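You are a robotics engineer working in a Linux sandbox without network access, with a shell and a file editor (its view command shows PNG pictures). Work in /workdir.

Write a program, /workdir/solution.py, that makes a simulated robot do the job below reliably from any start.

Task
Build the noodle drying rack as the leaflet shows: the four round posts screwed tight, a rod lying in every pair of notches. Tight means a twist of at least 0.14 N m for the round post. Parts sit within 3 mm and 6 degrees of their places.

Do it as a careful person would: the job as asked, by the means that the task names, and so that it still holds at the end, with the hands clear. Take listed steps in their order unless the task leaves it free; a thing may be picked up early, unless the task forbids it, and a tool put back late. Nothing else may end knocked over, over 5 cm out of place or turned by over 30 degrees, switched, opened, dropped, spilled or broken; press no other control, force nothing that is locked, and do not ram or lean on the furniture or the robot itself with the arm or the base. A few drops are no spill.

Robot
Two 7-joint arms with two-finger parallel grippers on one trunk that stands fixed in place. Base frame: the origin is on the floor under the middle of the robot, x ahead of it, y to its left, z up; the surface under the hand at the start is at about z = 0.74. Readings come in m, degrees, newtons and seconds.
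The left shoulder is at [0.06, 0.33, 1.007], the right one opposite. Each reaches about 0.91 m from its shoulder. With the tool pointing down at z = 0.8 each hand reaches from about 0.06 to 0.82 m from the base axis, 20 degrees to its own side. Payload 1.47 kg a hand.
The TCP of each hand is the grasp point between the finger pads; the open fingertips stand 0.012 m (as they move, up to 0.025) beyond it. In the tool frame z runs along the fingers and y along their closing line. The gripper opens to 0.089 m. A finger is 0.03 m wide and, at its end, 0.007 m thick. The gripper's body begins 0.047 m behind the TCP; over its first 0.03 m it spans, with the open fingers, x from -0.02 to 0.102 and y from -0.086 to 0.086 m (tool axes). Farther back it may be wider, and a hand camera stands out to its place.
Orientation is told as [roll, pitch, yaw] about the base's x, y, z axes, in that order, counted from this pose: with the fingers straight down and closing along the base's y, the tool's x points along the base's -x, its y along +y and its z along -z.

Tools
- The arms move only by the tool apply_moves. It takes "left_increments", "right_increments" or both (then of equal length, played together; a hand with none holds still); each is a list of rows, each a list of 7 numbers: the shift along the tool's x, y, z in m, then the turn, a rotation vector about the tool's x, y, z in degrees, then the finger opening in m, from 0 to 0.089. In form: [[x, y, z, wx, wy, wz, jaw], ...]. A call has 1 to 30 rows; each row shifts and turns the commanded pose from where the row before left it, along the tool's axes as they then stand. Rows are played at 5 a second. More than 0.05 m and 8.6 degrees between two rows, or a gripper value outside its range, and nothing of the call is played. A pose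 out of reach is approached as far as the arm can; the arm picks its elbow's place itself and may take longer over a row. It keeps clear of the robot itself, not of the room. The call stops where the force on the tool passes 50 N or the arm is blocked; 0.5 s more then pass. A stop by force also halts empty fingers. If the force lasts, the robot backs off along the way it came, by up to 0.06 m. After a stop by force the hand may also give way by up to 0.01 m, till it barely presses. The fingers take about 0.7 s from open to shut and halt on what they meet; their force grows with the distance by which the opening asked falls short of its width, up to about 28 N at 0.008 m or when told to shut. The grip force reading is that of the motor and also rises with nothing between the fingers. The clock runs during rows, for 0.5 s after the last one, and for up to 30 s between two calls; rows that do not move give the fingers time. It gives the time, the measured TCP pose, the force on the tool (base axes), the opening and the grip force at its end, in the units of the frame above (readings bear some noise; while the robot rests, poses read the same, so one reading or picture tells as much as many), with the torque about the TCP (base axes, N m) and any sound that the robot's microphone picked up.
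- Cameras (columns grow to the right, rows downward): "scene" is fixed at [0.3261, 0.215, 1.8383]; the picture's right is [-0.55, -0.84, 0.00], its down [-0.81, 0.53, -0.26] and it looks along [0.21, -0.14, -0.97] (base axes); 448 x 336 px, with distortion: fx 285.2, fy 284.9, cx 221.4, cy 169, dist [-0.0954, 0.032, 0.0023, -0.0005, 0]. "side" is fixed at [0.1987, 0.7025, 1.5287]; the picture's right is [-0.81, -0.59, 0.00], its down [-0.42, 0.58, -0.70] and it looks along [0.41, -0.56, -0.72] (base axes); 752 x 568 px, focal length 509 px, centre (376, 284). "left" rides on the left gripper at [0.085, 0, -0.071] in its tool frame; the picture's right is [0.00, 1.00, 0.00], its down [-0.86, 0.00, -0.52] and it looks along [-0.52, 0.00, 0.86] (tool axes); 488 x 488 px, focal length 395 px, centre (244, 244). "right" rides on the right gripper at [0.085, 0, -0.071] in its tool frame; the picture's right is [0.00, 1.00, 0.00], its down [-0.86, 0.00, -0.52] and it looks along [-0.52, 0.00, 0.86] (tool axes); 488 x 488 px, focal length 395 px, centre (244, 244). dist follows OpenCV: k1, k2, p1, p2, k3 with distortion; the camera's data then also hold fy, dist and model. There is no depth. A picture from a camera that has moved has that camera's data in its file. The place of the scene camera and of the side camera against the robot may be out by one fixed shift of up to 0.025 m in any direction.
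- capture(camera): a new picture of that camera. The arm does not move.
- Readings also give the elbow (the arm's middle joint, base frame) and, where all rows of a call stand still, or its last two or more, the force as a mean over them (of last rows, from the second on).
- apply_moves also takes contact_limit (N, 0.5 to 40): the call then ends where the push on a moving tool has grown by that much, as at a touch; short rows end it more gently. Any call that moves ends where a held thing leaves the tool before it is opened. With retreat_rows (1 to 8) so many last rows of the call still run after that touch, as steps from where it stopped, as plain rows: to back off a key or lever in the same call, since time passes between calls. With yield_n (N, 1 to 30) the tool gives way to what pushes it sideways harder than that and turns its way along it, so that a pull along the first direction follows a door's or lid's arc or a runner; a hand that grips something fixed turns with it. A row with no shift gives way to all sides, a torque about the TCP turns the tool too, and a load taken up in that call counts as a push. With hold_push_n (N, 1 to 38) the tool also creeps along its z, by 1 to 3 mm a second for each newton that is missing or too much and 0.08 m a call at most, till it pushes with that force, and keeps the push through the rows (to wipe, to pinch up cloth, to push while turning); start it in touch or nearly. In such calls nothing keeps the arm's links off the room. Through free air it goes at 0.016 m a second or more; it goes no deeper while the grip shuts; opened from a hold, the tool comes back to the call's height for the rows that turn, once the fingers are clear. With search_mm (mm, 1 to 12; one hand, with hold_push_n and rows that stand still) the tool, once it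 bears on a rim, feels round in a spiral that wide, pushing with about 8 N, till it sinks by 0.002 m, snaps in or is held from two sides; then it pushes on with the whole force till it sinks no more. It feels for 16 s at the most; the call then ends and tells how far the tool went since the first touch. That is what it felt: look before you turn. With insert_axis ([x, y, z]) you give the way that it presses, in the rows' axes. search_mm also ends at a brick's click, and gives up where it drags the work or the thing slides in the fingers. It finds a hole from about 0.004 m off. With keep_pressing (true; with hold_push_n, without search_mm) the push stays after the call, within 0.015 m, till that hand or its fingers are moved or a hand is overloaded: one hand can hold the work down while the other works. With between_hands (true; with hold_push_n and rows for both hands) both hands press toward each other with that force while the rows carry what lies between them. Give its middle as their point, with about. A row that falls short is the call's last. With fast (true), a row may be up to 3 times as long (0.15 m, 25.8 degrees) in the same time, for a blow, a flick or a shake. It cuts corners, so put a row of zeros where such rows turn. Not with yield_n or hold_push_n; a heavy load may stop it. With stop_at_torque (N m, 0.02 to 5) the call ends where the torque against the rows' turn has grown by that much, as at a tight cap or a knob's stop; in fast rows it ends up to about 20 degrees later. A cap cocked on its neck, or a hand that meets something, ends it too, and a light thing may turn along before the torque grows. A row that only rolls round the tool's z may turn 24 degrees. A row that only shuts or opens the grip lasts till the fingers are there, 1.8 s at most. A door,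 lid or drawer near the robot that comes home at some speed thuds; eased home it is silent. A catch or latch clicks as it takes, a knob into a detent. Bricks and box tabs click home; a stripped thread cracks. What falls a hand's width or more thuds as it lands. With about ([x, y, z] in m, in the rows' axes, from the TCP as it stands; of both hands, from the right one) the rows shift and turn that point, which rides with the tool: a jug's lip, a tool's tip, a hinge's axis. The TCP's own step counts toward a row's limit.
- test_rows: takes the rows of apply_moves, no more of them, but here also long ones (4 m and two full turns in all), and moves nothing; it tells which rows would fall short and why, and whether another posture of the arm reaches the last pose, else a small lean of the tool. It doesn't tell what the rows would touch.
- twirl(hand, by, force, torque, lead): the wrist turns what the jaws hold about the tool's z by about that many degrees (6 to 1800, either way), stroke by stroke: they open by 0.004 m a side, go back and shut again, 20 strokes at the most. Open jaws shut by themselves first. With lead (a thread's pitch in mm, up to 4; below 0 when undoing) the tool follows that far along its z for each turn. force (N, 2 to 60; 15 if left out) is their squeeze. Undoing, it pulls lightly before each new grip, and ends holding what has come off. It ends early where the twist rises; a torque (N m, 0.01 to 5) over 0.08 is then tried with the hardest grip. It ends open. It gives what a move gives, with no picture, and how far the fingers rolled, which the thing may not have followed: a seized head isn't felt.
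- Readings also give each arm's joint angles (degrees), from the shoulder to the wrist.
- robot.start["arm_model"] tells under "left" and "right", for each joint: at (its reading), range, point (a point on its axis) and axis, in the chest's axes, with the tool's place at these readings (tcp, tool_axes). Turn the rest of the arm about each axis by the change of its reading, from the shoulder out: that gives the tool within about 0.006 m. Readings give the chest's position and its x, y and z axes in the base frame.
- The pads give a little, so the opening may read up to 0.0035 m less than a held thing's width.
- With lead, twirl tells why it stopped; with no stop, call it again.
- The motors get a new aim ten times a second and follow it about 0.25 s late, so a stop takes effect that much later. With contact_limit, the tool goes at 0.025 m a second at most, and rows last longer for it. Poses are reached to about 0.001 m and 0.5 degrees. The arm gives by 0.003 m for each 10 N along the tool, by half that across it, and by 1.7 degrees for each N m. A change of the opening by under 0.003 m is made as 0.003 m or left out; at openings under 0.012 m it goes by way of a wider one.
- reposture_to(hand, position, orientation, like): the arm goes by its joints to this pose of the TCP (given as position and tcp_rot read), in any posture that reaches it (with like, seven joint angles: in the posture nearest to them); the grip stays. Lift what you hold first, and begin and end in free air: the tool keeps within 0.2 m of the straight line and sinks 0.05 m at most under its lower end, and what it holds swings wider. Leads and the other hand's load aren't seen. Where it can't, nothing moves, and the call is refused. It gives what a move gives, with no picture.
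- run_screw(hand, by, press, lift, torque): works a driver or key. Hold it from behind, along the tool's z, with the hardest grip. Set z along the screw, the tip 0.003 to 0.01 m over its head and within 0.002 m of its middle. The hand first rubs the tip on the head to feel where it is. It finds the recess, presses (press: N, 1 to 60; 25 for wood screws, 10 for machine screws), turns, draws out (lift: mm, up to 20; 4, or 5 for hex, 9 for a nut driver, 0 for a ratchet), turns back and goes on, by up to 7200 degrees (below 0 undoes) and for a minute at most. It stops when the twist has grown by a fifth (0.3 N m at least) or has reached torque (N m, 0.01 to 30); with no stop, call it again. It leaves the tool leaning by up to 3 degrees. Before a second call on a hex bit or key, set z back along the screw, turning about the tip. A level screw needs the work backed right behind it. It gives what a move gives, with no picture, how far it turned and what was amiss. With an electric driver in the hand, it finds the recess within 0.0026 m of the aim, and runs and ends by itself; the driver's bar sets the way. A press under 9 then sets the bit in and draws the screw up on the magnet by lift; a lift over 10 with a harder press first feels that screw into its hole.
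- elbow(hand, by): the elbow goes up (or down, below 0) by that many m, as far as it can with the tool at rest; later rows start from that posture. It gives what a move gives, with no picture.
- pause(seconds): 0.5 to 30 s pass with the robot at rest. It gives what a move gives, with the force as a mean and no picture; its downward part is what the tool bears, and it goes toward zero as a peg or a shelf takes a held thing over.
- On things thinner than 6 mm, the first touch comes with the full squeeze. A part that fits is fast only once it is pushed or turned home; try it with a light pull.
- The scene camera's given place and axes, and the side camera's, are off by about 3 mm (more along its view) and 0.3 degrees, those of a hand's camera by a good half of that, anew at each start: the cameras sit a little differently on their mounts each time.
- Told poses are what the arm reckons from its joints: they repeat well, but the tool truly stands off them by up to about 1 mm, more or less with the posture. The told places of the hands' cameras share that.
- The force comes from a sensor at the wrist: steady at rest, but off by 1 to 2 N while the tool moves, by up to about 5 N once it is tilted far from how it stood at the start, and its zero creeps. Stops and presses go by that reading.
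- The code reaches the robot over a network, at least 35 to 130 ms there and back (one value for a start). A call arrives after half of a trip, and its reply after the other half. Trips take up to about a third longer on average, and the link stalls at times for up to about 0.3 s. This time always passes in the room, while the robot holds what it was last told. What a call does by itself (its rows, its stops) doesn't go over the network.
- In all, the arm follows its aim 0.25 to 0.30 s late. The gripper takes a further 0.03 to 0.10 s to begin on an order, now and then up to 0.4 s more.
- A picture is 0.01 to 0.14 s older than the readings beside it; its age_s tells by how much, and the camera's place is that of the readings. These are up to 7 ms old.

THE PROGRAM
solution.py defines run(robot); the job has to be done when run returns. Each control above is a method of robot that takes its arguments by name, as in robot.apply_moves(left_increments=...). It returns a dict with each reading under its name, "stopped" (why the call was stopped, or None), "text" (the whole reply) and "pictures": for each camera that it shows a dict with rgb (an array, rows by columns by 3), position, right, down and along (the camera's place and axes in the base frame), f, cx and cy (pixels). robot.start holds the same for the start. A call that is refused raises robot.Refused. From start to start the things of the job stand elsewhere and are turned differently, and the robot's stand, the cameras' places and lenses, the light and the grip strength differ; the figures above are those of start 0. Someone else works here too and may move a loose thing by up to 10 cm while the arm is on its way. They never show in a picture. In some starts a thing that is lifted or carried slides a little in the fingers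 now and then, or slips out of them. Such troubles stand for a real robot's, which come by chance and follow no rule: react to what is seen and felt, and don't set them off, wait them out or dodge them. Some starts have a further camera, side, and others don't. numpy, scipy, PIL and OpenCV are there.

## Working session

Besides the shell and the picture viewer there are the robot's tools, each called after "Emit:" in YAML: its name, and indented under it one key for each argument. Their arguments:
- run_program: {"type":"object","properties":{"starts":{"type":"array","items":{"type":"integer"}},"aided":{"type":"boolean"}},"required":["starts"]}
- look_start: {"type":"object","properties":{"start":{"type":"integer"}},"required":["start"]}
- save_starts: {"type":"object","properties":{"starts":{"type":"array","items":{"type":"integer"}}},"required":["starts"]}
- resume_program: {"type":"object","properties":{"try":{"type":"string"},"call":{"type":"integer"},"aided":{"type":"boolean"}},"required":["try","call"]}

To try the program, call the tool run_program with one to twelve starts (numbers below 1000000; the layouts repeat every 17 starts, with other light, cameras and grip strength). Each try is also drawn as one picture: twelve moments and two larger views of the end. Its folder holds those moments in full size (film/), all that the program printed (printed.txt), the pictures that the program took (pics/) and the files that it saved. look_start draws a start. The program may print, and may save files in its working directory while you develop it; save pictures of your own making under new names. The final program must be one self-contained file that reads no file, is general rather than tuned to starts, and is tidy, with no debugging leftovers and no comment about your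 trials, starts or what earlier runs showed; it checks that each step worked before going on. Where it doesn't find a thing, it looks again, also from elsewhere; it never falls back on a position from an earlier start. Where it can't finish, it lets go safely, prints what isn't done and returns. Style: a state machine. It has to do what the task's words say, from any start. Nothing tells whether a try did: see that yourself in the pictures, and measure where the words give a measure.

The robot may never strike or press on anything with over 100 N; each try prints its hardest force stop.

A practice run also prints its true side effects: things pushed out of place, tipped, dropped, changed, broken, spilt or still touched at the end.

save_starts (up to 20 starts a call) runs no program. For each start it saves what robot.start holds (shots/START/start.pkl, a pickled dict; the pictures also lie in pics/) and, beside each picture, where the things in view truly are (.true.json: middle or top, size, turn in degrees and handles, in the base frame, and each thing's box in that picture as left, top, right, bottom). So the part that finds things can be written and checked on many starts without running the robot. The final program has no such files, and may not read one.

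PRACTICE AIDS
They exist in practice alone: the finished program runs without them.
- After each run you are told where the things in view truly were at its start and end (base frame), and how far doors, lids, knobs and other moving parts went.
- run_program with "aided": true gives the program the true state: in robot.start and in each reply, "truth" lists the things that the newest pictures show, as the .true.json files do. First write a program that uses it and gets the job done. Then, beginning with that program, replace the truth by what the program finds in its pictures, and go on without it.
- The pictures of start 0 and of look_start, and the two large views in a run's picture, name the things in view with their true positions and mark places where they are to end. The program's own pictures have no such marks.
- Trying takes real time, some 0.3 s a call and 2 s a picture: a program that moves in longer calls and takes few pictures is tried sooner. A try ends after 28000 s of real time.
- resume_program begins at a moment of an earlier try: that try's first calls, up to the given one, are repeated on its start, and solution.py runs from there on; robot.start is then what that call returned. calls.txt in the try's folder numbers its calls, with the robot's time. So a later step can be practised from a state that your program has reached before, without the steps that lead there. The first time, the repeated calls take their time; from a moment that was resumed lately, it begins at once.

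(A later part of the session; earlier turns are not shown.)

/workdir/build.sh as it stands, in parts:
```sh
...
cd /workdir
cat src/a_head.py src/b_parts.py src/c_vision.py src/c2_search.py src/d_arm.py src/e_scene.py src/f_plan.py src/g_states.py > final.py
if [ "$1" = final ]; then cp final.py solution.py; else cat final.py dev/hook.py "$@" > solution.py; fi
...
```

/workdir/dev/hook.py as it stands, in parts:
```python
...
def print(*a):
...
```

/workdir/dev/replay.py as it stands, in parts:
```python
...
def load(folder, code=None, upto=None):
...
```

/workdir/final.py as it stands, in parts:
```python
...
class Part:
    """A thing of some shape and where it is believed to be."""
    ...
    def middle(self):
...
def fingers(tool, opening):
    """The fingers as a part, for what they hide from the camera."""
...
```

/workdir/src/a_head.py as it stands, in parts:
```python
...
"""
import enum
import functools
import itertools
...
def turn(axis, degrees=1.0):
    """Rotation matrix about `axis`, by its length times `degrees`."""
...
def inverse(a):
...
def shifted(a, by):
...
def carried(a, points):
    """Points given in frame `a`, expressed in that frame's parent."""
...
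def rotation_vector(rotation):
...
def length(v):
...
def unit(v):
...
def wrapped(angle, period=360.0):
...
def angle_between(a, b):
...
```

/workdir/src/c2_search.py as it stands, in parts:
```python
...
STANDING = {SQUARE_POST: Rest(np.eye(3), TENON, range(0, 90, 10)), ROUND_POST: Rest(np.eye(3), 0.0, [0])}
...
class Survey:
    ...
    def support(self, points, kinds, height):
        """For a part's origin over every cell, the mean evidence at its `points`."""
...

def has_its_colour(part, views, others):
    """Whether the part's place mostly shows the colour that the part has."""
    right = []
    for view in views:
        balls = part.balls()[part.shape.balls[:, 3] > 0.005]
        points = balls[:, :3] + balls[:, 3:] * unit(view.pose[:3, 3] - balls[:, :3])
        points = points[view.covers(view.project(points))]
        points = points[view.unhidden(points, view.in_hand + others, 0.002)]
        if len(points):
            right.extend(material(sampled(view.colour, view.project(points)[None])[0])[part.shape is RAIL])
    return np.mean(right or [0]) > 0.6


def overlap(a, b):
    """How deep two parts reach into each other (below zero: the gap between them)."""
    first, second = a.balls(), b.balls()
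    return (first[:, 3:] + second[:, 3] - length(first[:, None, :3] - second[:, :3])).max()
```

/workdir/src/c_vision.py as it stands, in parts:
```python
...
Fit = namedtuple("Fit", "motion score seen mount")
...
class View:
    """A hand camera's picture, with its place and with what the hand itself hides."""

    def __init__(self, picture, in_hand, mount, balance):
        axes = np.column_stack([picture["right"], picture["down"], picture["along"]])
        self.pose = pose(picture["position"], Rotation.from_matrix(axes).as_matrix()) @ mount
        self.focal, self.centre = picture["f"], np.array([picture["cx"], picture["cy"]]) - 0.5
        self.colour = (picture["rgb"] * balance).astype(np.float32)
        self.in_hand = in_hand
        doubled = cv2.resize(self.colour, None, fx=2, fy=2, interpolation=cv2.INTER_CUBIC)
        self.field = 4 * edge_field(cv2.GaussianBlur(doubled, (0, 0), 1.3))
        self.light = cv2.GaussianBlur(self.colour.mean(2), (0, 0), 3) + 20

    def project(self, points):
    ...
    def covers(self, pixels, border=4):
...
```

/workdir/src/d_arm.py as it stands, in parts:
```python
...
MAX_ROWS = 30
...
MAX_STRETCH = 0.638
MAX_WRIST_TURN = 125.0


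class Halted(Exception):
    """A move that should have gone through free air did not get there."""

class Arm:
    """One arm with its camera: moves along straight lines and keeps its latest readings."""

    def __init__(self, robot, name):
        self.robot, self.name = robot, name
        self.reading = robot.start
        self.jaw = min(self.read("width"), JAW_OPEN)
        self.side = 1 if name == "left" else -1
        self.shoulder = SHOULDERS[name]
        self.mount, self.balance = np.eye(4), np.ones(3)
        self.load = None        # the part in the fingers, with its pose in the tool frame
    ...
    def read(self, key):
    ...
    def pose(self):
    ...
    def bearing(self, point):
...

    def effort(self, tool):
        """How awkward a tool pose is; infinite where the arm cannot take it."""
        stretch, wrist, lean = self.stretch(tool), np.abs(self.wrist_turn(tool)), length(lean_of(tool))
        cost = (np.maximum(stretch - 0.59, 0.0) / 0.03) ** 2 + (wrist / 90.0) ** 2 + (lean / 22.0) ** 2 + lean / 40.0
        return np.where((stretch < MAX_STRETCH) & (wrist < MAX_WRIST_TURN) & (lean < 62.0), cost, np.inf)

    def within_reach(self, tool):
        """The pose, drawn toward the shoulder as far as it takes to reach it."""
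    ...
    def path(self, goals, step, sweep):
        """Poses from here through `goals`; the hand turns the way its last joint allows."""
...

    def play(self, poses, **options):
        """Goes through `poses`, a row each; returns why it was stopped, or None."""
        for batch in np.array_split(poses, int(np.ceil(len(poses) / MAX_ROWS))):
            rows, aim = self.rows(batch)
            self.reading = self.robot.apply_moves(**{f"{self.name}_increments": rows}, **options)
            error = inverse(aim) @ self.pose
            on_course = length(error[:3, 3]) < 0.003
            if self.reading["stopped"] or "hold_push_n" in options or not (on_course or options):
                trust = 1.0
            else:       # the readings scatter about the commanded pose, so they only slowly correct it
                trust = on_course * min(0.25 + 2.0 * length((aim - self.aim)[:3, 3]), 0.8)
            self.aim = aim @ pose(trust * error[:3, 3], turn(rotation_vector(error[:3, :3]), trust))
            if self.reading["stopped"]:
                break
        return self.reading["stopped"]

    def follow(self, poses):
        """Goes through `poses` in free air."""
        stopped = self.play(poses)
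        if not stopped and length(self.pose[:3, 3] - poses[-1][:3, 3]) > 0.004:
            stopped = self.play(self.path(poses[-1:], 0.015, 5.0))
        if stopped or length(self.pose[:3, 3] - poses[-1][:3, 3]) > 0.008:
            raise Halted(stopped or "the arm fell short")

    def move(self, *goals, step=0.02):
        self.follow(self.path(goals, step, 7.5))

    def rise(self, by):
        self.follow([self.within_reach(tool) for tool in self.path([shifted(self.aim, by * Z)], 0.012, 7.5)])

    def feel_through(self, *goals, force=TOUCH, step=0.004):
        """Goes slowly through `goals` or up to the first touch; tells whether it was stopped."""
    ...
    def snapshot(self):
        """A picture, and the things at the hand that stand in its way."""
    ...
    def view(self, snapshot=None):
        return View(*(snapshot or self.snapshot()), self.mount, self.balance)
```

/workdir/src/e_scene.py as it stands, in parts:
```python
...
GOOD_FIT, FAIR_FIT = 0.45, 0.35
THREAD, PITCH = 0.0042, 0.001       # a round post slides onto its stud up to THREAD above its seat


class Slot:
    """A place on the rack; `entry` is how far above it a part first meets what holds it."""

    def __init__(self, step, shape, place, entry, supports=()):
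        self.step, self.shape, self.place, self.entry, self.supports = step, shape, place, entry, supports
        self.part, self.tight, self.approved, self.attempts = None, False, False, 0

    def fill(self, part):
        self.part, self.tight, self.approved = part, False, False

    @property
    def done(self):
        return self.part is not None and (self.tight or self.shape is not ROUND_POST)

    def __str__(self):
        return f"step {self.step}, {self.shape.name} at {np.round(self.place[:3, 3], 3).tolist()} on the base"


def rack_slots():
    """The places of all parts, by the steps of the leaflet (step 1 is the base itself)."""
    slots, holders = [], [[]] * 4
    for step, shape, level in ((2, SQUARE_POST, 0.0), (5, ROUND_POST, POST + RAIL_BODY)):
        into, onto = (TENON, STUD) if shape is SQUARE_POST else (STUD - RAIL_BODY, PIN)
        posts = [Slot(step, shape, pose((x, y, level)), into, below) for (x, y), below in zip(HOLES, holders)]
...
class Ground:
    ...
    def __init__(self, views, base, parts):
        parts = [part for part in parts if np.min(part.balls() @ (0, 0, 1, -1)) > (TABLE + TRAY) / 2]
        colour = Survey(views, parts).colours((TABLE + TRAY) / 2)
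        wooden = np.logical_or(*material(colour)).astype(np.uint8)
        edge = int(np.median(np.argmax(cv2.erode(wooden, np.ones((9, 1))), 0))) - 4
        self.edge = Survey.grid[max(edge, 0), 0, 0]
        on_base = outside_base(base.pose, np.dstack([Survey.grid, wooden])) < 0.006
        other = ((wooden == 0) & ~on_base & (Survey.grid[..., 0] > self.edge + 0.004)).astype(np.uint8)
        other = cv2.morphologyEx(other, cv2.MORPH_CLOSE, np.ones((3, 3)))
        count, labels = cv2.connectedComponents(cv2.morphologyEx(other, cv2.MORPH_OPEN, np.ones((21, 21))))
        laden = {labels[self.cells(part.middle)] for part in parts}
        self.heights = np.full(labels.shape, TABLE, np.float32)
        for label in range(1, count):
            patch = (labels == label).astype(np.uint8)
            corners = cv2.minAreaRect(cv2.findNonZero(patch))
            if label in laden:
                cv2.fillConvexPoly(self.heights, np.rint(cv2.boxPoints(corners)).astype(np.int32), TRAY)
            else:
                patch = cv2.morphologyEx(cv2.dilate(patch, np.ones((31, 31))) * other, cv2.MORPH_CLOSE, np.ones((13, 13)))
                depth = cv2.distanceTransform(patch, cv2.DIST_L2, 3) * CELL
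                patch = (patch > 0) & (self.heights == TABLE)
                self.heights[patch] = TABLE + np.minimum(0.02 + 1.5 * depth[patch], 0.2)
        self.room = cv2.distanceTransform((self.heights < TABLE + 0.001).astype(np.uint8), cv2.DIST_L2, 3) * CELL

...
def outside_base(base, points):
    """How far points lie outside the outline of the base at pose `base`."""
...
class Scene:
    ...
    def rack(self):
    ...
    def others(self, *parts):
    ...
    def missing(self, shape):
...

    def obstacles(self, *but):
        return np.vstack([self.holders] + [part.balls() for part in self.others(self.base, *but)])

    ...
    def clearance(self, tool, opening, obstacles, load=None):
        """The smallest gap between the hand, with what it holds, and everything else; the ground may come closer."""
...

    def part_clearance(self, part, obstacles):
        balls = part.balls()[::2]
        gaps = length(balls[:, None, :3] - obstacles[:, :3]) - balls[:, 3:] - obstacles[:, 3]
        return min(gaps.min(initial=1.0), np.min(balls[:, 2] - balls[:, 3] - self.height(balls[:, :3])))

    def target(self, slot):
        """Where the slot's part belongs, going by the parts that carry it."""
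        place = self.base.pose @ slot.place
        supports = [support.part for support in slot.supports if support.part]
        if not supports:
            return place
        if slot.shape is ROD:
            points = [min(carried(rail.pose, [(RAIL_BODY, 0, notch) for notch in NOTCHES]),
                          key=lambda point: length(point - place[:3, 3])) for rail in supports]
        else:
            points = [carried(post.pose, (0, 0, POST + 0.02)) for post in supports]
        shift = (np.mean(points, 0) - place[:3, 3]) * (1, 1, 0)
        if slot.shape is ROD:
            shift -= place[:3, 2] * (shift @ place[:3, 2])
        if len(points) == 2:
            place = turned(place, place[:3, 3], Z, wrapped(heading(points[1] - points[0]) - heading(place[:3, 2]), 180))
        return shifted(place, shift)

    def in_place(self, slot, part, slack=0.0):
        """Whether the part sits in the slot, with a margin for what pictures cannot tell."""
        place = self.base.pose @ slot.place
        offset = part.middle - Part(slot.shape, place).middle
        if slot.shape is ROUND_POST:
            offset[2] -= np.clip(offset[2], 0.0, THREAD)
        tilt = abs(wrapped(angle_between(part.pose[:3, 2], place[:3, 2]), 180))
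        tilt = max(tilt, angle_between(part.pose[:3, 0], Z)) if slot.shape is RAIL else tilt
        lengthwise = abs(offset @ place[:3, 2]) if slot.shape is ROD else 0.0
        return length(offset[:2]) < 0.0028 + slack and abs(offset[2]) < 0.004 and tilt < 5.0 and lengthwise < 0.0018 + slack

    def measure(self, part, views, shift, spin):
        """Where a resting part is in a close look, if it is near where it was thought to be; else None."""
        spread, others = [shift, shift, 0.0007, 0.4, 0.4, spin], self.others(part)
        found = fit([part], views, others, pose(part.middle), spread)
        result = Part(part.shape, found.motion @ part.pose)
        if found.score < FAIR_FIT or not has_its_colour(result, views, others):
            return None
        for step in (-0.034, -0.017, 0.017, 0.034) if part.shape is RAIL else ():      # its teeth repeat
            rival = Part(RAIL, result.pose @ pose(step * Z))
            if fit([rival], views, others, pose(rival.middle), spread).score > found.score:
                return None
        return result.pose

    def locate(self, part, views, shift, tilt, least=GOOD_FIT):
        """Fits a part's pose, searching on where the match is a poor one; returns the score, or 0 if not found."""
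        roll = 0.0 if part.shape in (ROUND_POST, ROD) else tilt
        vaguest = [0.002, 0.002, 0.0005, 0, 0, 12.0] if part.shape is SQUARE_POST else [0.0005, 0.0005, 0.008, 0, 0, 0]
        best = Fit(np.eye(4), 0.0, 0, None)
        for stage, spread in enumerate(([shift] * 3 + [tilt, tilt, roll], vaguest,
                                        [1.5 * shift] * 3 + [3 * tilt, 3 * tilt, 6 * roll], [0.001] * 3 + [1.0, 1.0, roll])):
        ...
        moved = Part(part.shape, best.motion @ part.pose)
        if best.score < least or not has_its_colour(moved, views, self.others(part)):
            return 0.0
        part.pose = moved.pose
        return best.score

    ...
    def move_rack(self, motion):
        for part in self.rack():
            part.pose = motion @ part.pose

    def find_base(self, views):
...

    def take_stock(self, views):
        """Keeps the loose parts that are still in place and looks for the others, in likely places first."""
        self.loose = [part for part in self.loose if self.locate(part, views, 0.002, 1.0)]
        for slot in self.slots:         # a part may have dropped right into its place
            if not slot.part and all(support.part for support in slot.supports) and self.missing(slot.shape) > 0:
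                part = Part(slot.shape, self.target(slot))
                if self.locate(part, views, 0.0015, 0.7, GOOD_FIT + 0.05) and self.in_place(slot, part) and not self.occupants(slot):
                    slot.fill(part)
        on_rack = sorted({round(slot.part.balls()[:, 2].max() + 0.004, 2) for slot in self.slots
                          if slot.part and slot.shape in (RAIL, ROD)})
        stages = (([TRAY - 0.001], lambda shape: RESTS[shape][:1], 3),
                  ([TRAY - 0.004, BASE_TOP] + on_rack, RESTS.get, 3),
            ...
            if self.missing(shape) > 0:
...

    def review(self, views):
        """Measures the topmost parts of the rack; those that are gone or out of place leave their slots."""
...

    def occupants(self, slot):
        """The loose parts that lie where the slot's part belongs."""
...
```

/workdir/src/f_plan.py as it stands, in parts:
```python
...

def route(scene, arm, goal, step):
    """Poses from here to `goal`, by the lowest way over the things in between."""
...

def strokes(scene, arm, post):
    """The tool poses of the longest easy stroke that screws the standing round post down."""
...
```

```bash
cd /workdir; cp -r src dev/src_017; python3 - <<'E'
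import re
def sub(f, a, b, n=1):
    s=open('src/'+f).read()
    assert s.count(a)>=1, (f,a)
    assert n==0 or s.count(a)==n, (f,a,s.count(a))
    open('src/'+f,'w').write(s.replace(a,b))

sub('a_head.py','import enum\n','import contextlib\nimport enum\n')

# ---- views know their arm
sub('c_vision.py','def __init__(self, picture, in_hand, mount, balance):','def __init__(self, picture, in_hand, camera, mount, balance):')
sub('c_vision.py','        self.in_hand = in_hand\n','        self.in_hand, self.camera = in_hand, camera\n')
sub('d_arm.py','View(*(snapshot or self.snapshot()), self.mount, self.balance)','View(*(snapshot or self.snapshot()), self.name, self.mount, self.balance)')
sub('c2_search.py','def has_its_colour(','''def from_one_camera(part, views):
    """The views of the camera that sees more of the part; the two arms never quite agree."""
    groups = [[view for view in views if view.camera == camera] for camera in ("left", "right")]
    return max(groups, key=lambda group: sum(view.covers(view.project(part.balls()[:, :3])).mean() for view in group))


def has_its_colour(''')

# ---- arm
sub('d_arm.py','''MAX_WRIST_TURN = 125.0
''','''MAX_WRIST_TURN = 125.0
RELAXED = [-25.0, -38.0, 0.0, 130.0, 0.0, 75.0, 0.0]      # joint angles with the elbow up, at the parking place
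''')
sub('d_arm.py','''

class Arm:''','''

class OutOfReach(Halted):
    """The arm's joints did not let it get there."""


class Arm:''')
sub('d_arm.py','''    def effort(self, tool):''','''    @property
    def wound(self):
        """Whether the shoulder's joints have drifted far toward their ends."""
        joints = self.read("joint angles")
        return max(abs(joints[0] + self.side * self.bearing(carried(self.pose, -0.247 * Z))), abs(joints[2])) > 55.0

    def unwind(self):
        with contextlib.suppress(self.robot.Refused):
            self.reading = self.robot.reposture_to(hand=self.name, position=self.read("position"),
                                                   orientation=self.read("tcp_rot"), like=RELAXED)
            self.aim = self.pose

    def effort(self, tool):''')
s=open('src/d_arm.py').read()
a=s.index('    def play(self'); b=s.index('    def move(self')
s=s[:a]+'''    def play(self, poses, **options):
        """Goes through `poses`, a row each; returns why it was stopped, or None."""
        for batch in np.array_split(poses, int(np.ceil(len(poses) / MAX_ROWS))):
            rows, aim = self.rows(batch)
            self.reading = self.robot.apply_moves(**{f"{self.name}_increments": rows}, **options)
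            error = inverse(aim) @ self.pose
            on_course = length(error[:3, 3]) < 0.003
            cut_short = self.reading["stopped"] or f"{self.name} hand out of reach" in self.reading["text"]
            if cut_short or "hold_push_n" in options or not (on_course or options):
                trust = 1.0
            else:       # the readings scatter about the commanded pose, so they only slowly correct it
                trust = on_course * min(0.25 + 2.0 * length((aim - self.aim)[:3, 3]), 0.8)
            self.aim = aim @ pose(trust * error[:3, 3], turn(rotation_vector(error[:3, :3]), trust))
            if self.reading["stopped"]:
                return self.reading["stopped"]
            if cut_short and (self.distance_to(poses[-1]) > 0.004 or length(rotation_vector(error[:3, :3])) > 3.0):
                raise OutOfReach("the arm fell short")
        return None

    def distance_to(self, tool):
        return length((tool - self.pose)[:3, 3])

    def follow(self, poses):
        """Goes through `poses` in free air."""
        stopped = self.play(poses)
        if not stopped and 0.004 < self.distance_to(poses[-1]) < 0.03:
            stopped = self.play(self.path(poses[-1:], 0.015, 5.0))
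        if stopped or self.distance_to(poses[-1]) > 0.008:
            raise Halted(stopped or "the arm lags behind")

'''+s[b:]
s=s.replace('''    def rise(self, by):
        self.follow([self.within_reach(tool) for tool in self.path([shifted(self.aim, by * Z)], 0.012, 7.5)])
''','''    def rise(self, by):
        with contextlib.suppress(OutOfReach):
            self.follow([self.within_reach(tool) for tool in self.path([shifted(self.aim, by * Z)], 0.012, 7.5)])
''')
open('src/d_arm.py','w').write(s)

# ---- scene
sub('e_scene.py','''THREAD, PITCH = 0.0042, 0.001       # a round post slides onto its stud up to THREAD above its seat
''','''THREAD, PITCH = 0.0042, 0.001       # a round post slides onto its stud up to THREAD above its seat
TOLERANCE = {SQUARE_POST: 0.0027, ROUND_POST: 0.0027, RAIL: 0.0022, ROD: 0.002}
MAX_CORRECTIONS = 4
''')
sub('e_scene.py','''        self.part, self.tight, self.approved, self.attempts = None, False, False, 0

    def fill(self, part):
        self.part, self.tight, self.approved = part, False, False

    @property
    def done(self):
        return self.part is not None and (self.tight or self.shape is not ROUND_POST)
''','''        self.part, self.tight = None, False
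        self.correction = None      # the shift that the part needs although it sits on its supports
        self.attempts, self.corrections = 0, 0

    def fill(self, part):
        self.part, self.tight, self.correction = part, False, None

    @property
    def done(self):
        return self.part is not None and self.correction is None and (self.tight or self.shape is not ROUND_POST)
''')
sub('e_scene.py','''    def obstacles(self, *but):''','''    def forget(self, part):
        self.loose = [other for other in self.loose if other is not part]
        for slot in self.slots:
            if slot.part is part:
                slot.fill(None)

    def obstacles(self, *but):''')
s=open('src/e_scene.py').read()
a=s.index('    def part_clearance('); b=s.index('    def target(self')
s=s[:a]+'''    def part_clearance(self, part, obstacles, sagging=False):
        """The smallest gap around a held part; if `sagging`, also when it slides down and tips in the fingers."""
        balls = part.balls()[::2]
        sag = sagging * (0.014 + 0.5 * length(balls[:, :2] - part.middle[:2]))
        offsets = balls[:, None, :3] - obstacles[:, :3]
        offsets[..., 2] -= np.clip(offsets[..., 2], 0.0, sag[:, None])
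        gaps = length(offsets) - balls[:, 3:] - obstacles[:, 3]
        return min(gaps.min(initial=1.0), np.min(balls[:, 2] - balls[:, 3] - sag - self.height(balls[:, :3])))

'''+s[b:]
a=s.index('    def in_place('); b=s.index('    def measure(self')
s=s[:a]+'''    def misplacement(self, slot, part):
        """How far the part is from the slot's place; infinite unless it sits on the slot's supports."""
        place = self.base.pose @ slot.place
        offset = part.middle - Part(slot.shape, place).middle
        if slot.shape is ROUND_POST:
            offset[2] -= np.clip(offset[2], 0.0, THREAD)
        tilt = abs(wrapped(angle_between(part.pose[:3, 2], place[:3, 2]), 180))
        tilt = max(tilt, angle_between(part.pose[:3, 0], Z)) if slot.shape is RAIL else tilt
        return length(offset[:2]) if length(offset[:2]) < 0.011 and abs(offset[2]) < 0.004 and tilt < 5.0 else np.inf

    def way_home(self, slot):
        """The level shift that brings the slot's part to its target."""
        return (Part(slot.shape, self.target(slot)).middle - slot.part.middle) * (1, 1, 0)

'''+s[b:]
s=s.replace('''        best = Fit(np.eye(4), 0.0, 0, None)
        for stage, spread''','''        best, views = Fit(np.eye(4), 0.0, 0, None), from_one_camera(part, views)
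        for stage, spread''')
s=s.replace('''        if best.score < least or not has_its_colour(moved, views, self.others(part)):
            return 0.0
''','''        if best.score < least or lowest(moved) < TABLE - 0.004 or not has_its_colour(moved, views, self.others(part)):
            return 0.0
''')
s=s.replace('''        for part in self.rack():
            part.pose = motion @ part.pose
''','''        riders = [part for part in self.loose if outside_base(self.base.pose, part.middle) < 0.0]
        for part in self.rack() + riders:
            part.pose = motion @ part.pose
''')
s=s.replace('parts = [part for part in parts if np.min(part.balls() @ (0, 0, 1, -1)) > (TABLE + TRAY) / 2]','parts = [part for part in parts if lowest(part) > (TABLE + TRAY) / 2]')
a=s.index('    def take_stock('); b=s.index('        stages = ((')
s=s[:a]+'''    def take_stock(self, views):
        """Keeps the loose parts that are still in place and looks for the others, in likely places first."""
        self.loose = [part for part in self.loose if self.locate(part, views, 0.002, 1.0, FAIR_FIT + 0.04)]
        for slot in self.slots:         # a part may have dropped right into its place
            supported = all(support.part for support in slot.supports)
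            if not slot.part and supported and self.missing(slot.shape) > 0 and not self.occupants(slot):
                part = Part(slot.shape, self.target(slot))
                if self.locate(part, views, 0.0015, 0.7, GOOD_FIT + 0.05) and np.isfinite(self.misplacement(slot, part)):
                    slot.fill(part)
        on_rack = sorted({BASE_TOP + slot.place[2, 3] + 0.022 for slot in self.slots if slot.part and slot.shape is RAIL})
'''+s[b:]
a=s.index('    def review('); b=s.index('    def occupants(')
s=s[:a]+'''    def covered(self, slot):
        """Whether other parts of the rack rest on the slot's part or hide it."""
        return any(slot in other.supports or other.shape is slot.shape is ROD and other.step > slot.step
                   for other in self.slots if other.part)

    def review(self, views):
        """Measures the topmost parts of the rack and notes which of them are gone, unseated or shifted."""
        for slot in reversed(self.slots):
            if not slot.part or self.covered(slot):
                continue
            part, before, slot.correction = slot.part, slot.part.pose, None
            if not self.locate(part, views, 0.0015, 0.7, FAIR_FIT):
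                print(f"{slot}: not seen there")
                slot.fill(None)
            elif np.isinf(self.misplacement(slot, part)) and not slot.tight:
                print(f"{slot}: not seated")
                slot.fill(None)
                self.loose.append(part)
            elif TOLERANCE[slot.shape] < self.misplacement(slot, part) < np.inf and slot.corrections < MAX_CORRECTIONS:
                slot.correction = self.way_home(slot)
            elif slot.shape in STANDING:
                part.pose = before

'''+s[b:]
open('src/e_scene.py','w').write(s)
sub('c2_search.py','def overlap(a, b):','''def lowest(part):
    return np.min(part.balls() @ (0, 0, 1, -1))


def overlap(a, b):''')

# ---- planning
s=open('src/f_plan.py').read()
a=s.index('def route('); b=s.index('def strokes(')
s=s[:a]+'''def sag_room(scene, arm, tools, obstacles):
    """The gap that the held part keeps at these tool poses even if it slides and tips."""
    return min(scene.part_clearance(Part(arm.load.shape, tool @ arm.load.pose), obstacles, sagging=True) for tool in tools)


def route(scene, arm, goal, step):
    """Poses from here to `goal`, by the lowest way over the things in between."""
    start, obstacles = arm.aim, scene.obstacles()
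    opening = round(arm.read("width"), 3)
    wanted = min(0.015, *(scene.clearance(end, opening, obstacles, arm.load) - 0.002 for end in (start, goal)))
    heights = np.arange(max(start[2, 3], goal[2, 3]), max(start[2, 3], goal[2, 3], 1.19) + 0.01, 0.025)
    best, least_lack = None, np.inf
    for height in heights if arm.load else (0.0, *heights):
        corners = [shifted(end, (height - end[2, 3]) * Z) for end in (start, goal) if height > end[2, 3] + 0.002]
        poses = arm.path([corner for corner in corners for _ in range(2)] + [goal], step, 7.5)
        poses = [arm.within_reach(tool) for tool in poses[:-1]] + [goal]
        lack = max(wanted - min(scene.clearance(tool, opening, obstacles, arm.load) for tool in poses), 0.0)
        if arm.load:
            level = [tool for tool in poses if tool[2, 3] > height - 0.003]
            lack += 0.1 * max(0.003 - sag_room(scene, arm, level, obstacles), 0.0)
        if lack < least_lack - 0.0005 or lack == 0.0:
            best, least_lack = poses, lack
        if lack == 0.0:
            break
    return best


def lookout(scene, arm, slot, place, other_side):
    """The lowest safe tool pose beside the way down to `place` from which the camera sees past the held part."""
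    ahead = unit(place[:3, 0] * (1, 1, 0)) * {ROD: 0.06, RAIL: 0.03}.get(slot.shape, 0.0)
    spots = sorted((shifted(place, ahead + 0.04 * side * unit(place[:3, 1] * (1, 1, 0))) for side in (-1, 1)),
                   key=arm.stretch, reverse=other_side)
    obstacles, opening = scene.obstacles(), round(arm.read("width"), 3)
    best, best_room = None, -np.inf
    for height, spot in itertools.product(slot.entry + np.arange(0.035, 0.22, 0.01), spots):
        tools = [arm.within_reach(shifted(tool, height * Z)) for tool in (spot, place)]
        room = min(sag_room(scene, arm, tools, obstacles), *(scene.clearance(tool, opening, obstacles) for tool in tools))
        if room > best_room:
            best, best_room = tools[0], room
        if room > 0.004:
            break
    return best


'''+s[b:]
open('src/f_plan.py','w').write(s)
E
grep -n "in_place\|approved" src/*.py
```

```text
src/g_states.py:361:        if where is None or not self.scene.in_place(slot, Part(slot.shape, where), slack=0.002):
```

```bash
cd /workdir && wc -l src/*.py && cat src/g_states.py
```

```text
   99 src/a_head.py
  206 src/b_parts.py
  150 src/c2_search.py
  184 src/c_vision.py
  174 src/d_arm.py
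  302 src/e_scene.py
  266 src/f_plan.py
  454 src/g_states.py
 1835 total


# ---------------------------------------------------------------- the state machine

class State(enum.Enum):
    START = "raise the hands out of the way"
    SURVEY = "look over the table and find the parts"
    SHIFT_BASE = "slide the base to where its far places can be reached"
    CHOOSE = "take the next place in the leaflet's order and plan for it"
    APPROACH = "go over the part and look at it"
    GRASP = "take the part"
    CARRY = "bring it over its place and look at both"
    SEAT = "lower it into its place by feel"
    PUT_DOWN = "lay it on a bare spot instead"
    CHECK = "look whether it sits"
    TIGHTEN = "screw a round post down"
    INSPECT = "measure the rack after a step of the leaflet"
    RECOVER = "get clear after a move was stopped"
    FINISH = "take the hands away and report"
    DONE = "return"


SURVEY_POINTS = ((0.50, 0.46), (0.71, 0.46), (0.71, 0.26), (0.50, 0.26), (0.50, 0.06), (0.71, 0.06))
HOVER = 0.07
SEATING_FORCE = 8.0     # newtons
TIGHT_TWIST, LEAST_TWIST = 0.2, 0.16        # newton metres
MOST_TURNS = 7
MAX_ATTEMPTS, MAX_SURVEYS, MAX_HALTS = 10, 16, 20


class Builder:
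    """Each state is the method of its name, which does its work, checks it and returns the next state."""

    def __init__(self, robot):
        self.robot = robot
        self.arms = [Arm(robot, "right"), Arm(robot, "left")]       # the one at work comes first
        self.scene = Scene()
        self.slot, self.plan, self.detour = None, None, False
        self.goal, self.sighting = None, None       # the held part's pose in its slot, and a close look's correction
        self.inspected = 1          # the last step of the leaflet that was seen to be right
        self.surveys, self.fruitless, self.halts, self.shifts = 0, 0, 0, 0

    def run(self):
        state = State.START
        while state is not State.DONE:
            try:
                state = getattr(self, state.name.lower())()
            except (Halted, self.robot.Refused) as trouble:
                print(f"stopped while trying to {state.value}: {trouble}")
                self.halts += 1
                state = State.RECOVER if self.halts < MAX_HALTS + 5 else self.report()

    # ------------------------------------------------------------ moves and looks that several states use

    @property
    def arm(self):
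        return self.arms[0]

    def travel(self, goal):
        arm = self.arm
        if self.scene.ground:
            arm.follow(route(self.scene, arm, goal, 0.02 if arm.load else 0.035))
        else:
            arm.move(goal, step=0.035)

    def park(self):
        rotation = hand_rotation(180.0 + 20.0 * self.arm.side, (15.0, 0.0))
        self.arm.jaw = JAW_OPEN
        self.travel(pose(np.array([0.42, 0.5 * self.arm.side, 1.2]) - rotation @ CAMERA, rotation))

    def use(self, arm):
        if arm is not self.arm:
            self.park()
            self.arms.reverse()

    def snapshot_from(self, camera):
        if not self.arm.load:
            self.arm.jaw = JAW_OPEN
        self.travel(self.arm.overhead(np.asarray(camera)))
        return self.arm.snapshot()

    def rack_views(self, offsets=((-1, -1), (-1, 1), (1, 1), (1, -1))):
        top = max(part.balls()[:, 2].max() for part in self.scene.rack())
        middle = self.scene.base.middle * (1, 1, 0) + max(top + 0.32, 1.15) * Z - 0.03 * X
        return [self.arm.view(self.snapshot_from(middle + 0.064 * np.array([x, y, 0]))) for x, y in offsets]

    def calibrate(self, snapshots):
        """Finds how the camera sits on the hand, from views of the base with the hand turned three ways."""
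        arm, base = self.arm, self.scene.base
        outward = arm.bearing(base.middle)
        spot = arm.shoulder + min(length((base.middle - arm.shoulder)[:2]), 0.64) * toward(outward)
        arm.move(pose([*spot[:2], 1.05], hand_rotation(180.0 + outward)), step=0.035)
        views = []
        for spin in (-120.0, 0.0, 120.0):
            arm.move(pose([*spot[:2], 0.96], hand_rotation(180.0 + outward + spin)), step=0.035)
            views.append(arm.view())
        arm.rise(0.1)
        views += [arm.view(snapshot) for snapshot in snapshots]
        found = fit([base], views, [], base.pose, [0.003, 0.003, 0, 0, 0, 1.0], mount_spread=[0.0015, 0.0015, 0.004, 0.2, 0.2, 0.2])
        if found.score > FAIR_FIT:
            arm.mount, base.pose = arm.mount @ found.mount, found.motion @ base.pose

    def let_go(self):
        """Opens the fingers and draws them back; returns the part, at the pose where it was let go."""
        arm = self.arm
        part = Part(arm.load.shape, arm.pose @ arm.load.pose)
        arm.jaw, arm.load = HANDLING[part.shape].opening, None
        tool = released(arm.aim, part.shape)
        arm.play([tool] * 3)
        arm.move(arm.within_reach(tool @ pose(-0.03 * Z)), step=0.008)
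        arm.rise(HOVER - 0.025)
        return part

    def lose_sight_of(self, part):
        print(f"a {part.shape.name} is not where it was seen")
        self.scene.loose.remove(part)
        self.scene.mirages.append(part)
        return State.SURVEY

    # ------------------------------------------------------------ the states

    def start(self):
        for _ in range(2):
            self.arms.reverse()
            self.arm.jaw = JAW_OPEN
            self.arm.rise(max(1.08 - self.arm.pose[2, 3], 0.0))
            self.park()
        return State.SURVEY

    def survey(self):
        scene, first = self.scene, self.scene.ground is None
        if self.surveys == MAX_SURVEYS:
            return State.FINISH
        elsewhere = 0.05 * toward(137.0 * self.surveys) * (self.surveys > 0)
        self.surveys += 1
        snapshots = {}
        for arm in list(self.arms):
            self.use(arm)
            snapshots[arm] = [self.snapshot_from(elsewhere + (x, y * arm.side, 1.19)) for x, y in SURVEY_POINTS]

        def views():
            return [arm.view(snapshot) for arm in self.arms for snapshot in snapshots[arm]]

        if first:
            for arm in self.arms:
                arm.balance = white_balance([picture for picture, _ in snapshots[arm]])
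            if not scene.find_base(views()):
                return State.SURVEY
            for arm in list(self.arms):
                self.use(arm)
                self.calibrate(snapshots[arm])
            scene.take_stock(views())
            scene.ground = Ground(views(), scene.base, scene.loose)
            scene.note_holders()
        else:
            if not scene.refit_rack(views(), 0.004, 1.5) and not scene.find_base(views()):
                return State.SURVEY
            close_views = self.rack_views()
            scene.refit_rack(close_views)
            scene.review(close_views)
            scene.take_stock(views() + close_views)
        missing = {shape.name: scene.missing(shape) for shape in STOCK if scene.missing(shape) > 0}
        self.fruitless = self.fruitless + 1 if missing else 0
        if missing:
            print(f"not found: {missing}")
        return State.SURVEY if 0 < self.fruitless < 3 else State.SHIFT_BASE

    def shift_base(self):
        scene = self.scene
        if self.shifts == 4 or len(scene.rack()) > 1:
            return State.CHOOSE
        for push in itertools.islice(pushes(scene, list(self.arms)), 12):
            self.use(push.arm)
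            if self.arm.can_follow([shifted(push.tools[0], LIFT * Z), *push.tools]):
                break
        else:
            return State.CHOOSE
        self.shifts += 1
        arm = self.arm
        arm.jaw = PUSH_OPENING
        self.travel(arm.within_reach(shifted(push.tools[0], HOVER * Z)))
        if scene.refit_rack([arm.view()]):
            arm.move(shifted(push.tools[0], LIFT * Z))
            if not arm.feel_through(push.tools[0]):
                arm.play(arm.path(push.tools[1:], 0.005, 2.0), contact_limit=30)
                scene.move_rack(arm.pose @ inverse(push.tools[1]))
                arm.move(arm.within_reach(arm.pose @ inverse(push.tools[1]) @ push.tools[0]), step=0.005)
            arm.rise(HOVER)
        views = self.rack_views()
        return State.SHIFT_BASE if scene.find_base(views) and scene.refit_rack(views) else State.SURVEY

    def choose(self):
        scene = self.scene
        unfinished = [slot for slot in scene.slots if not slot.done]
        step = min((slot.step for slot in unfinished), default=scene.slots[-1].step + 1)
        self.inspected = min(self.inspected, step - 1)
        if self.inspected < step - 1:
            return State.INSPECT
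        if not unfinished:
            return State.FINISH
        slot = self.slot = max((slot for slot in unfinished if slot.step == step), key=lambda slot: (
            bool(slot.part or scene.occupants(slot)), length(scene.target(slot)[:3, 3] - self.arm.shoulder)))
        slot.attempts += 1
        if slot.attempts > MAX_ATTEMPTS:
            return State.FINISH
        if slot.part:
            return State.TIGHTEN
        for self.detour, options in self.ways_to_fill(slot):
            for self.plan in itertools.islice(options, 25):
                pick, place = np.array([self.plan.part.pose, self.plan.goal]) @ inverse(self.plan.grip)
                self.use(self.plan.arm)
                if self.arm.can_follow([shifted(pick, LIFT * Z), pick, shifted(place, LIFT * Z), place]):
                    return State.APPROACH
        print(f"{slot}: no way to get a part there")
        slot.attempts += 2
        return State.SURVEY

    def ways_to_fill(self, slot):
        """Groups of plans, each with whether it only lays a part aside; what lies in the slot is moved first."""
        scene, arms, occupants = self.scene, list(self.arms), self.scene.occupants(slot)
        goals = scene.target(slot) @ HANDLING[slot.shape].symmetries
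        parts = [part for part in occupants or scene.loose if part.shape is slot.shape]
        if len(occupants) <= 1:
            yield False, plans(scene, arms, parts, goals)
        for part in occupants or parts:
            yield True, detours(scene, arms, part, None if occupants else goals)

    def approach(self):
        arm, scene, part = self.arm, self.scene, self.plan.part
        if part.shape is ROD:       # its ends, and the second rail, are out of sight from close by
            if not scene.refit_rack(self.rack_views([(0, 0)])):
                return State.SURVEY
            where = scene.measure(part, [arm.view(self.snapshot_from(part.middle + 0.33 * Z - 0.02 * X))], 0.003, 0.7)
            if where is None:
                return self.lose_sight_of(part)
            part.pose = where
        arm.jaw = self.plan.opening
        self.travel(arm.within_reach(shifted(part.pose @ inverse(self.plan.grip), HOVER * Z)))
        return State.GRASP if self.follow_with_eye(part, 0.003) else self.lose_sight_of(part)

    def follow_with_eye(self, part, shift):
        where = self.scene.measure(part, [self.arm.view()], shift, 2.5)
        if where is not None:
            lengthwise = (where[:3, 3] - part.pose[:3, 3]) @ where[:3, 2] if part.shape is ROD else 0.0
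            part.pose = shifted(where, -lengthwise * where[:3, 2])
        return where is not None

    def grasp(self):
        arm, part, grip = self.arm, self.plan.part, self.plan.grip
        pick = part.pose @ inverse(grip)
        if arm.feel_through(arm.within_reach(shifted(pick, (HOVER - 0.015) * Z)), shifted(pick, LIFT * Z), pick):
            if arm.pose[2, 3] - pick[2, 3] > 0.004:
                raise Halted("the fingers met something on the way down")
            arm.rise(0.0015)
        if not self.follow_with_eye(part, 0.0015):
            arm.rise(HOVER)
            return self.lose_sight_of(part)
        aside = (part.pose @ inverse(grip) - arm.pose)[:3, 3] @ arm.pose[:3, 1]
        if abs(aside) > 0.001:
            arm.move(arm.aim @ pose(aside * Y))
        arm.set_jaw(0.0)
        if not self.grips(part):
            arm.set_jaw(self.plan.opening)
            raise Halted("the fingers did not close on the part")
        self.scene.loose.remove(part)
        arm.load = Part(part.shape, inverse(arm.pose) @ part.pose)
        arm.rise(LIFT)
        return State.PUT_DOWN if self.detour else State.CARRY

    def grips(self, part):
        return abs(self.arm.read("width") - HANDLING[part.shape].width) < 0.0045

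    def carry(self):
        arm, scene, slot = self.arm, self.scene, self.slot
        goals = scene.target(slot) @ HANDLING[slot.shape].symmetries
        self.goal = goals[np.argmax(np.sum(goals[:, :3, :3] * self.plan.goal[:3, :3], (1, 2)))]
        place = self.goal @ inverse(arm.load.pose)
        ahead = unit(place[:3, 0] * (1, 1, 0)) * (0.0 if slot.shape in STANDING else 0.03)
        spots = [shifted(place, (slot.entry + 0.035) * Z + ahead + 0.04 * side * place[:3, 1]) for side in (-1, 1)]
        spots.sort(key=arm.stretch, reverse=slot.attempts % 2 == 0)
        self.travel(arm.within_reach(spots[0]))
        view = arm.view()
        self.sighting = scene.sight_rack([view], self.goal[:3, 3], spin=0.5, within=0.12 if slot.shape in STANDING else 0.2)
        if self.sighting is None:
            print("the rack is not where it was")
            views = self.rack_views()
            return self.try_again() if scene.find_base(views) and scene.refit_rack(views) else self.set_aside()
        if slot.shape is ROD:
            lengthwise = (self.sighting @ self.goal - self.goal)[:3, 3] @ self.goal[:3, 2]
            self.sighting = shifted(self.sighting, -lengthwise * self.goal[:3, 2])
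        self.measure_load(view)
        return State.SEAT

    def measure_load(self, view):
        """Finds how the part sits in the fingers; it may have slid."""
        arm = self.arm
        view.in_hand = view.in_hand[:1]
        held, grip = Part(arm.load.shape, arm.pose @ arm.load.pose), arm.pose @ pose((finger_tip(0.0) - PAD) * Z)
        firm = fit([held], [view], [], grip, [0.001, 0.0007, 0.001, 0.5, 1.0, 0.5])
        slid = fit([held], [view], [], grip, [0.004, 0.0007, 0.004, 0.5, 4.0, 0.5])
        found = slid if slid.score > firm.score + (0.1 if held.shape is ROD else 0.03) else firm
        if found.score > FAIR_FIT:
            arm.load.pose = inverse(arm.pose) @ found.motion @ held.pose

    def seat(self):
        arm, slot = self.arm, self.slot
        rest = THREAD if slot.shape is ROUND_POST else 0.0
        goal = shifted(self.sighting @ self.goal, rest * Z)
        place, depth = goal @ inverse(arm.load.pose), slot.entry - rest

        def gap():
            return (arm.pose @ arm.load.pose - goal)[2, 3]

        over = arm.within_reach(shifted(place, (depth + 0.02) * Z))
        if not arm.feel_through(over, over, shifted(place, (depth + 0.006) * Z), force=SEATING_FORCE):
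            arm.feel_through(shifted(place, -0.006 * Z), force=SEATING_FORCE, step=0.002)
        if self.grips(slot) and min(depth / 2, 0.006) < gap() < depth + 0.004:
            arm.play([arm.aim] * 5, hold_push_n=SEATING_FORCE, search_mm=4, insert_axis=(-arm.pose[2, :3]).tolist())
        if not self.grips(slot):
            raise Halted("the fingers lost their hold")
        if gap() > min(depth / 2, 0.006):
            print(f"{slot}: it does not go in")
            arm.rise(LIFT)
            return self.try_again()
        slot.fill(Part(slot.shape, shifted(self.goal, rest * Z)))
        self.let_go()
        return State.CHECK

    def try_again(self):
        self.slot.attempts += 1
        return State.CARRY if self.slot.attempts % 4 and not self.detour else self.set_aside()

    def set_aside(self):
        """Plans to put the held part on a bare spot, or else back where it was."""
        arm, scene = self.arm, self.scene
        held, obstacles = Part(arm.load.shape, arm.pose @ arm.load.pose), scene.obstacles()

        def usable(goal):
            tool = goal @ inverse(arm.load.pose)
            return np.isfinite(strain(arm, tool)) and access(scene, tool, self.plan.opening, obstacles) > 0.002

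        places = resting_places(scene, held, self.plan.goal[:3, :3], held.middle)
        self.plan = self.plan._replace(goal=next(filter(usable, places), self.plan.part.pose))
        return State.PUT_DOWN

    def put_down(self):
        arm = self.arm
        tool = self.plan.goal @ inverse(arm.load.pose)
        self.travel(arm.within_reach(shifted(tool, LIFT * Z)))
        if not arm.feel_through(shifted(tool, 0.006 * Z)):
            arm.feel_through(shifted(tool, -0.003 * Z), force=TOUCH - 1.0, step=0.001)
        part = self.let_go()
        part.pose = come_to_rest(part.shape, part.pose)
        self.scene.loose.append(part)
        views = [arm.view(self.snapshot_from(part.middle * (1, 1, 0) + (-0.03, aside, 1.19))) for aside in (-0.08, 0.08)]
        return State.CHOOSE if self.scene.locate(part, views, 0.004, 1.5) else self.lose_sight_of(part)

    def check(self):
        slot = self.slot
        where = self.scene.measure(slot.part, [self.arm.view()], 0.002, 1.0)
        if where is None or not self.scene.in_place(slot, Part(slot.shape, where), slack=0.002):
            return State.INSPECT
        return State.CHOOSE

    def tighten(self):
        scene, slot = self.scene, self.slot
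        ways = {arm: strokes(scene, arm, slot.part) for arm in self.arms}
        self.use(max(ways, key=lambda arm: len(ways[arm]) * (1 + (arm is self.arm))))
        arm, stroke, opening = self.arm, ways[self.arm], HANDLING[ROUND_POST].opening
        if not stroke:
            return State.SURVEY
        arm.jaw = opening
        self.travel(arm.within_reach(shifted(stroke[len(stroke) // 2], HOVER * Z)))
        where = scene.measure(slot.part, [arm.view()], 0.002, 0.0)
        if where is None:
            return State.SURVEY
        aside = (Part(ROUND_POST, where).middle - slot.part.middle) * (1, 1, 0)
        stroke = [shifted(tool, aside - (THREAD / 2 + PITCH * STROKE_STEP * k / 360) * Z) for k, tool in enumerate(stroke)]
        if arm.feel_through(*[arm.within_reach(shifted(stroke[len(stroke) // 2], height * Z)) for height in (0.05, 0.03, 0.0)]):
            raise Halted("the fingers met something on the way down")
        for _ in range(MOST_TURNS * 360 // (STROKE_STEP * (len(stroke) - 1))):
            reached = np.argmax([np.sum(tool[:3, :3] * arm.pose[:3, :3]) for tool in stroke])
            arm.follow(stroke[reached::-1])
            arm.set_jaw(0.019)
            met_resistance = arm.play(stroke[1:], stop_at_torque=0.14)
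            arm.set_jaw(opening)
            if met_resistance and self.final_twist(stroke) > LEAST_TWIST:
                slot.tight = True
                slot.part.pose = shifted(slot.part.pose, (scene.target(slot) - slot.part.pose)[2, 3] * Z)
                break
        arm.move(arm.within_reach(arm.aim @ pose(-0.03 * Z)), step=0.008)
        arm.rise(HOVER - 0.025)
        if not slot.tight:
            print(f"{slot}: it does not get tight")
            slot.attempts += 2
        return State.CHECK if slot.tight else State.INSPECT

    def final_twist(self, stroke):
        """Turns the post on in small steps, with the hardest grip; returns the largest twist that it took."""
        arm, axis = self.arm, self.slot.part.middle

        def twist_at(tool):
            arm.play([tool] * 4)
            return arm.read("ft_torque")[2] + np.cross(arm.pose[:3, 3] - axis, arm.read("ft_force"))[2]

        reached = np.argmax([np.sum(tool[:3, :3] * arm.pose[:3, :3]) for tool in stroke])
        first = max(min(reached, len(stroke) - 7), 0)
        arm.follow(stroke[first:reached + 1][::-1])
        unloaded, largest = twist_at(stroke[first]), 0.0
        arm.set_jaw(0.0)
        for angle in range(3, min(48, STROKE_STEP * (len(stroke) - first - 1)) + 1, 3):
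            largest = max(largest, twist_at(turned(stroke[first], axis, Z, -angle)) - unloaded)
            if largest > TIGHT_TWIST:
                break
        arm.set_jaw(HANDLING[ROUND_POST].opening)
        return largest

    def inspect(self):
        scene, count = self.scene, len(self.scene.others())
        views = self.rack_views()
        if not scene.refit_rack(views):
            return State.SURVEY
        scene.review(views)
        self.inspected = min((slot.step - 1 for slot in scene.slots if not slot.done), default=scene.slots[-1].step)
        return State.CHOOSE if len(scene.others()) == count else State.SURVEY

    def recover(self):
        arm = self.arm
        arm.play([arm.aim] * 2)
        if arm.load and arm.read("width") < HANDLING[arm.load.shape].width - 0.005:
            print(f"a {arm.load.shape.name} slipped out of the fingers")
            arm.load = None
        if not arm.load and arm.jaw < 0.02:
            arm.set_jaw(arm.read("width") + 0.015)
        arm.rise(0.03 if arm.load else HOVER)
        if not arm.load:
            return State.SURVEY if self.halts < MAX_HALTS else State.FINISH
        return self.try_again()

    def finish(self):
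        self.park()
        return self.report()

    def report(self):
        unfinished = [slot for slot in self.scene.slots if not slot.done]
        for slot in unfinished:
            print(f"not done: {slot}" + (" is not tight" if slot.part else ""))
        if not unfinished:
            print("the rack is built")
        return State.DONE


def run(robot):
    Builder(robot).run()
```

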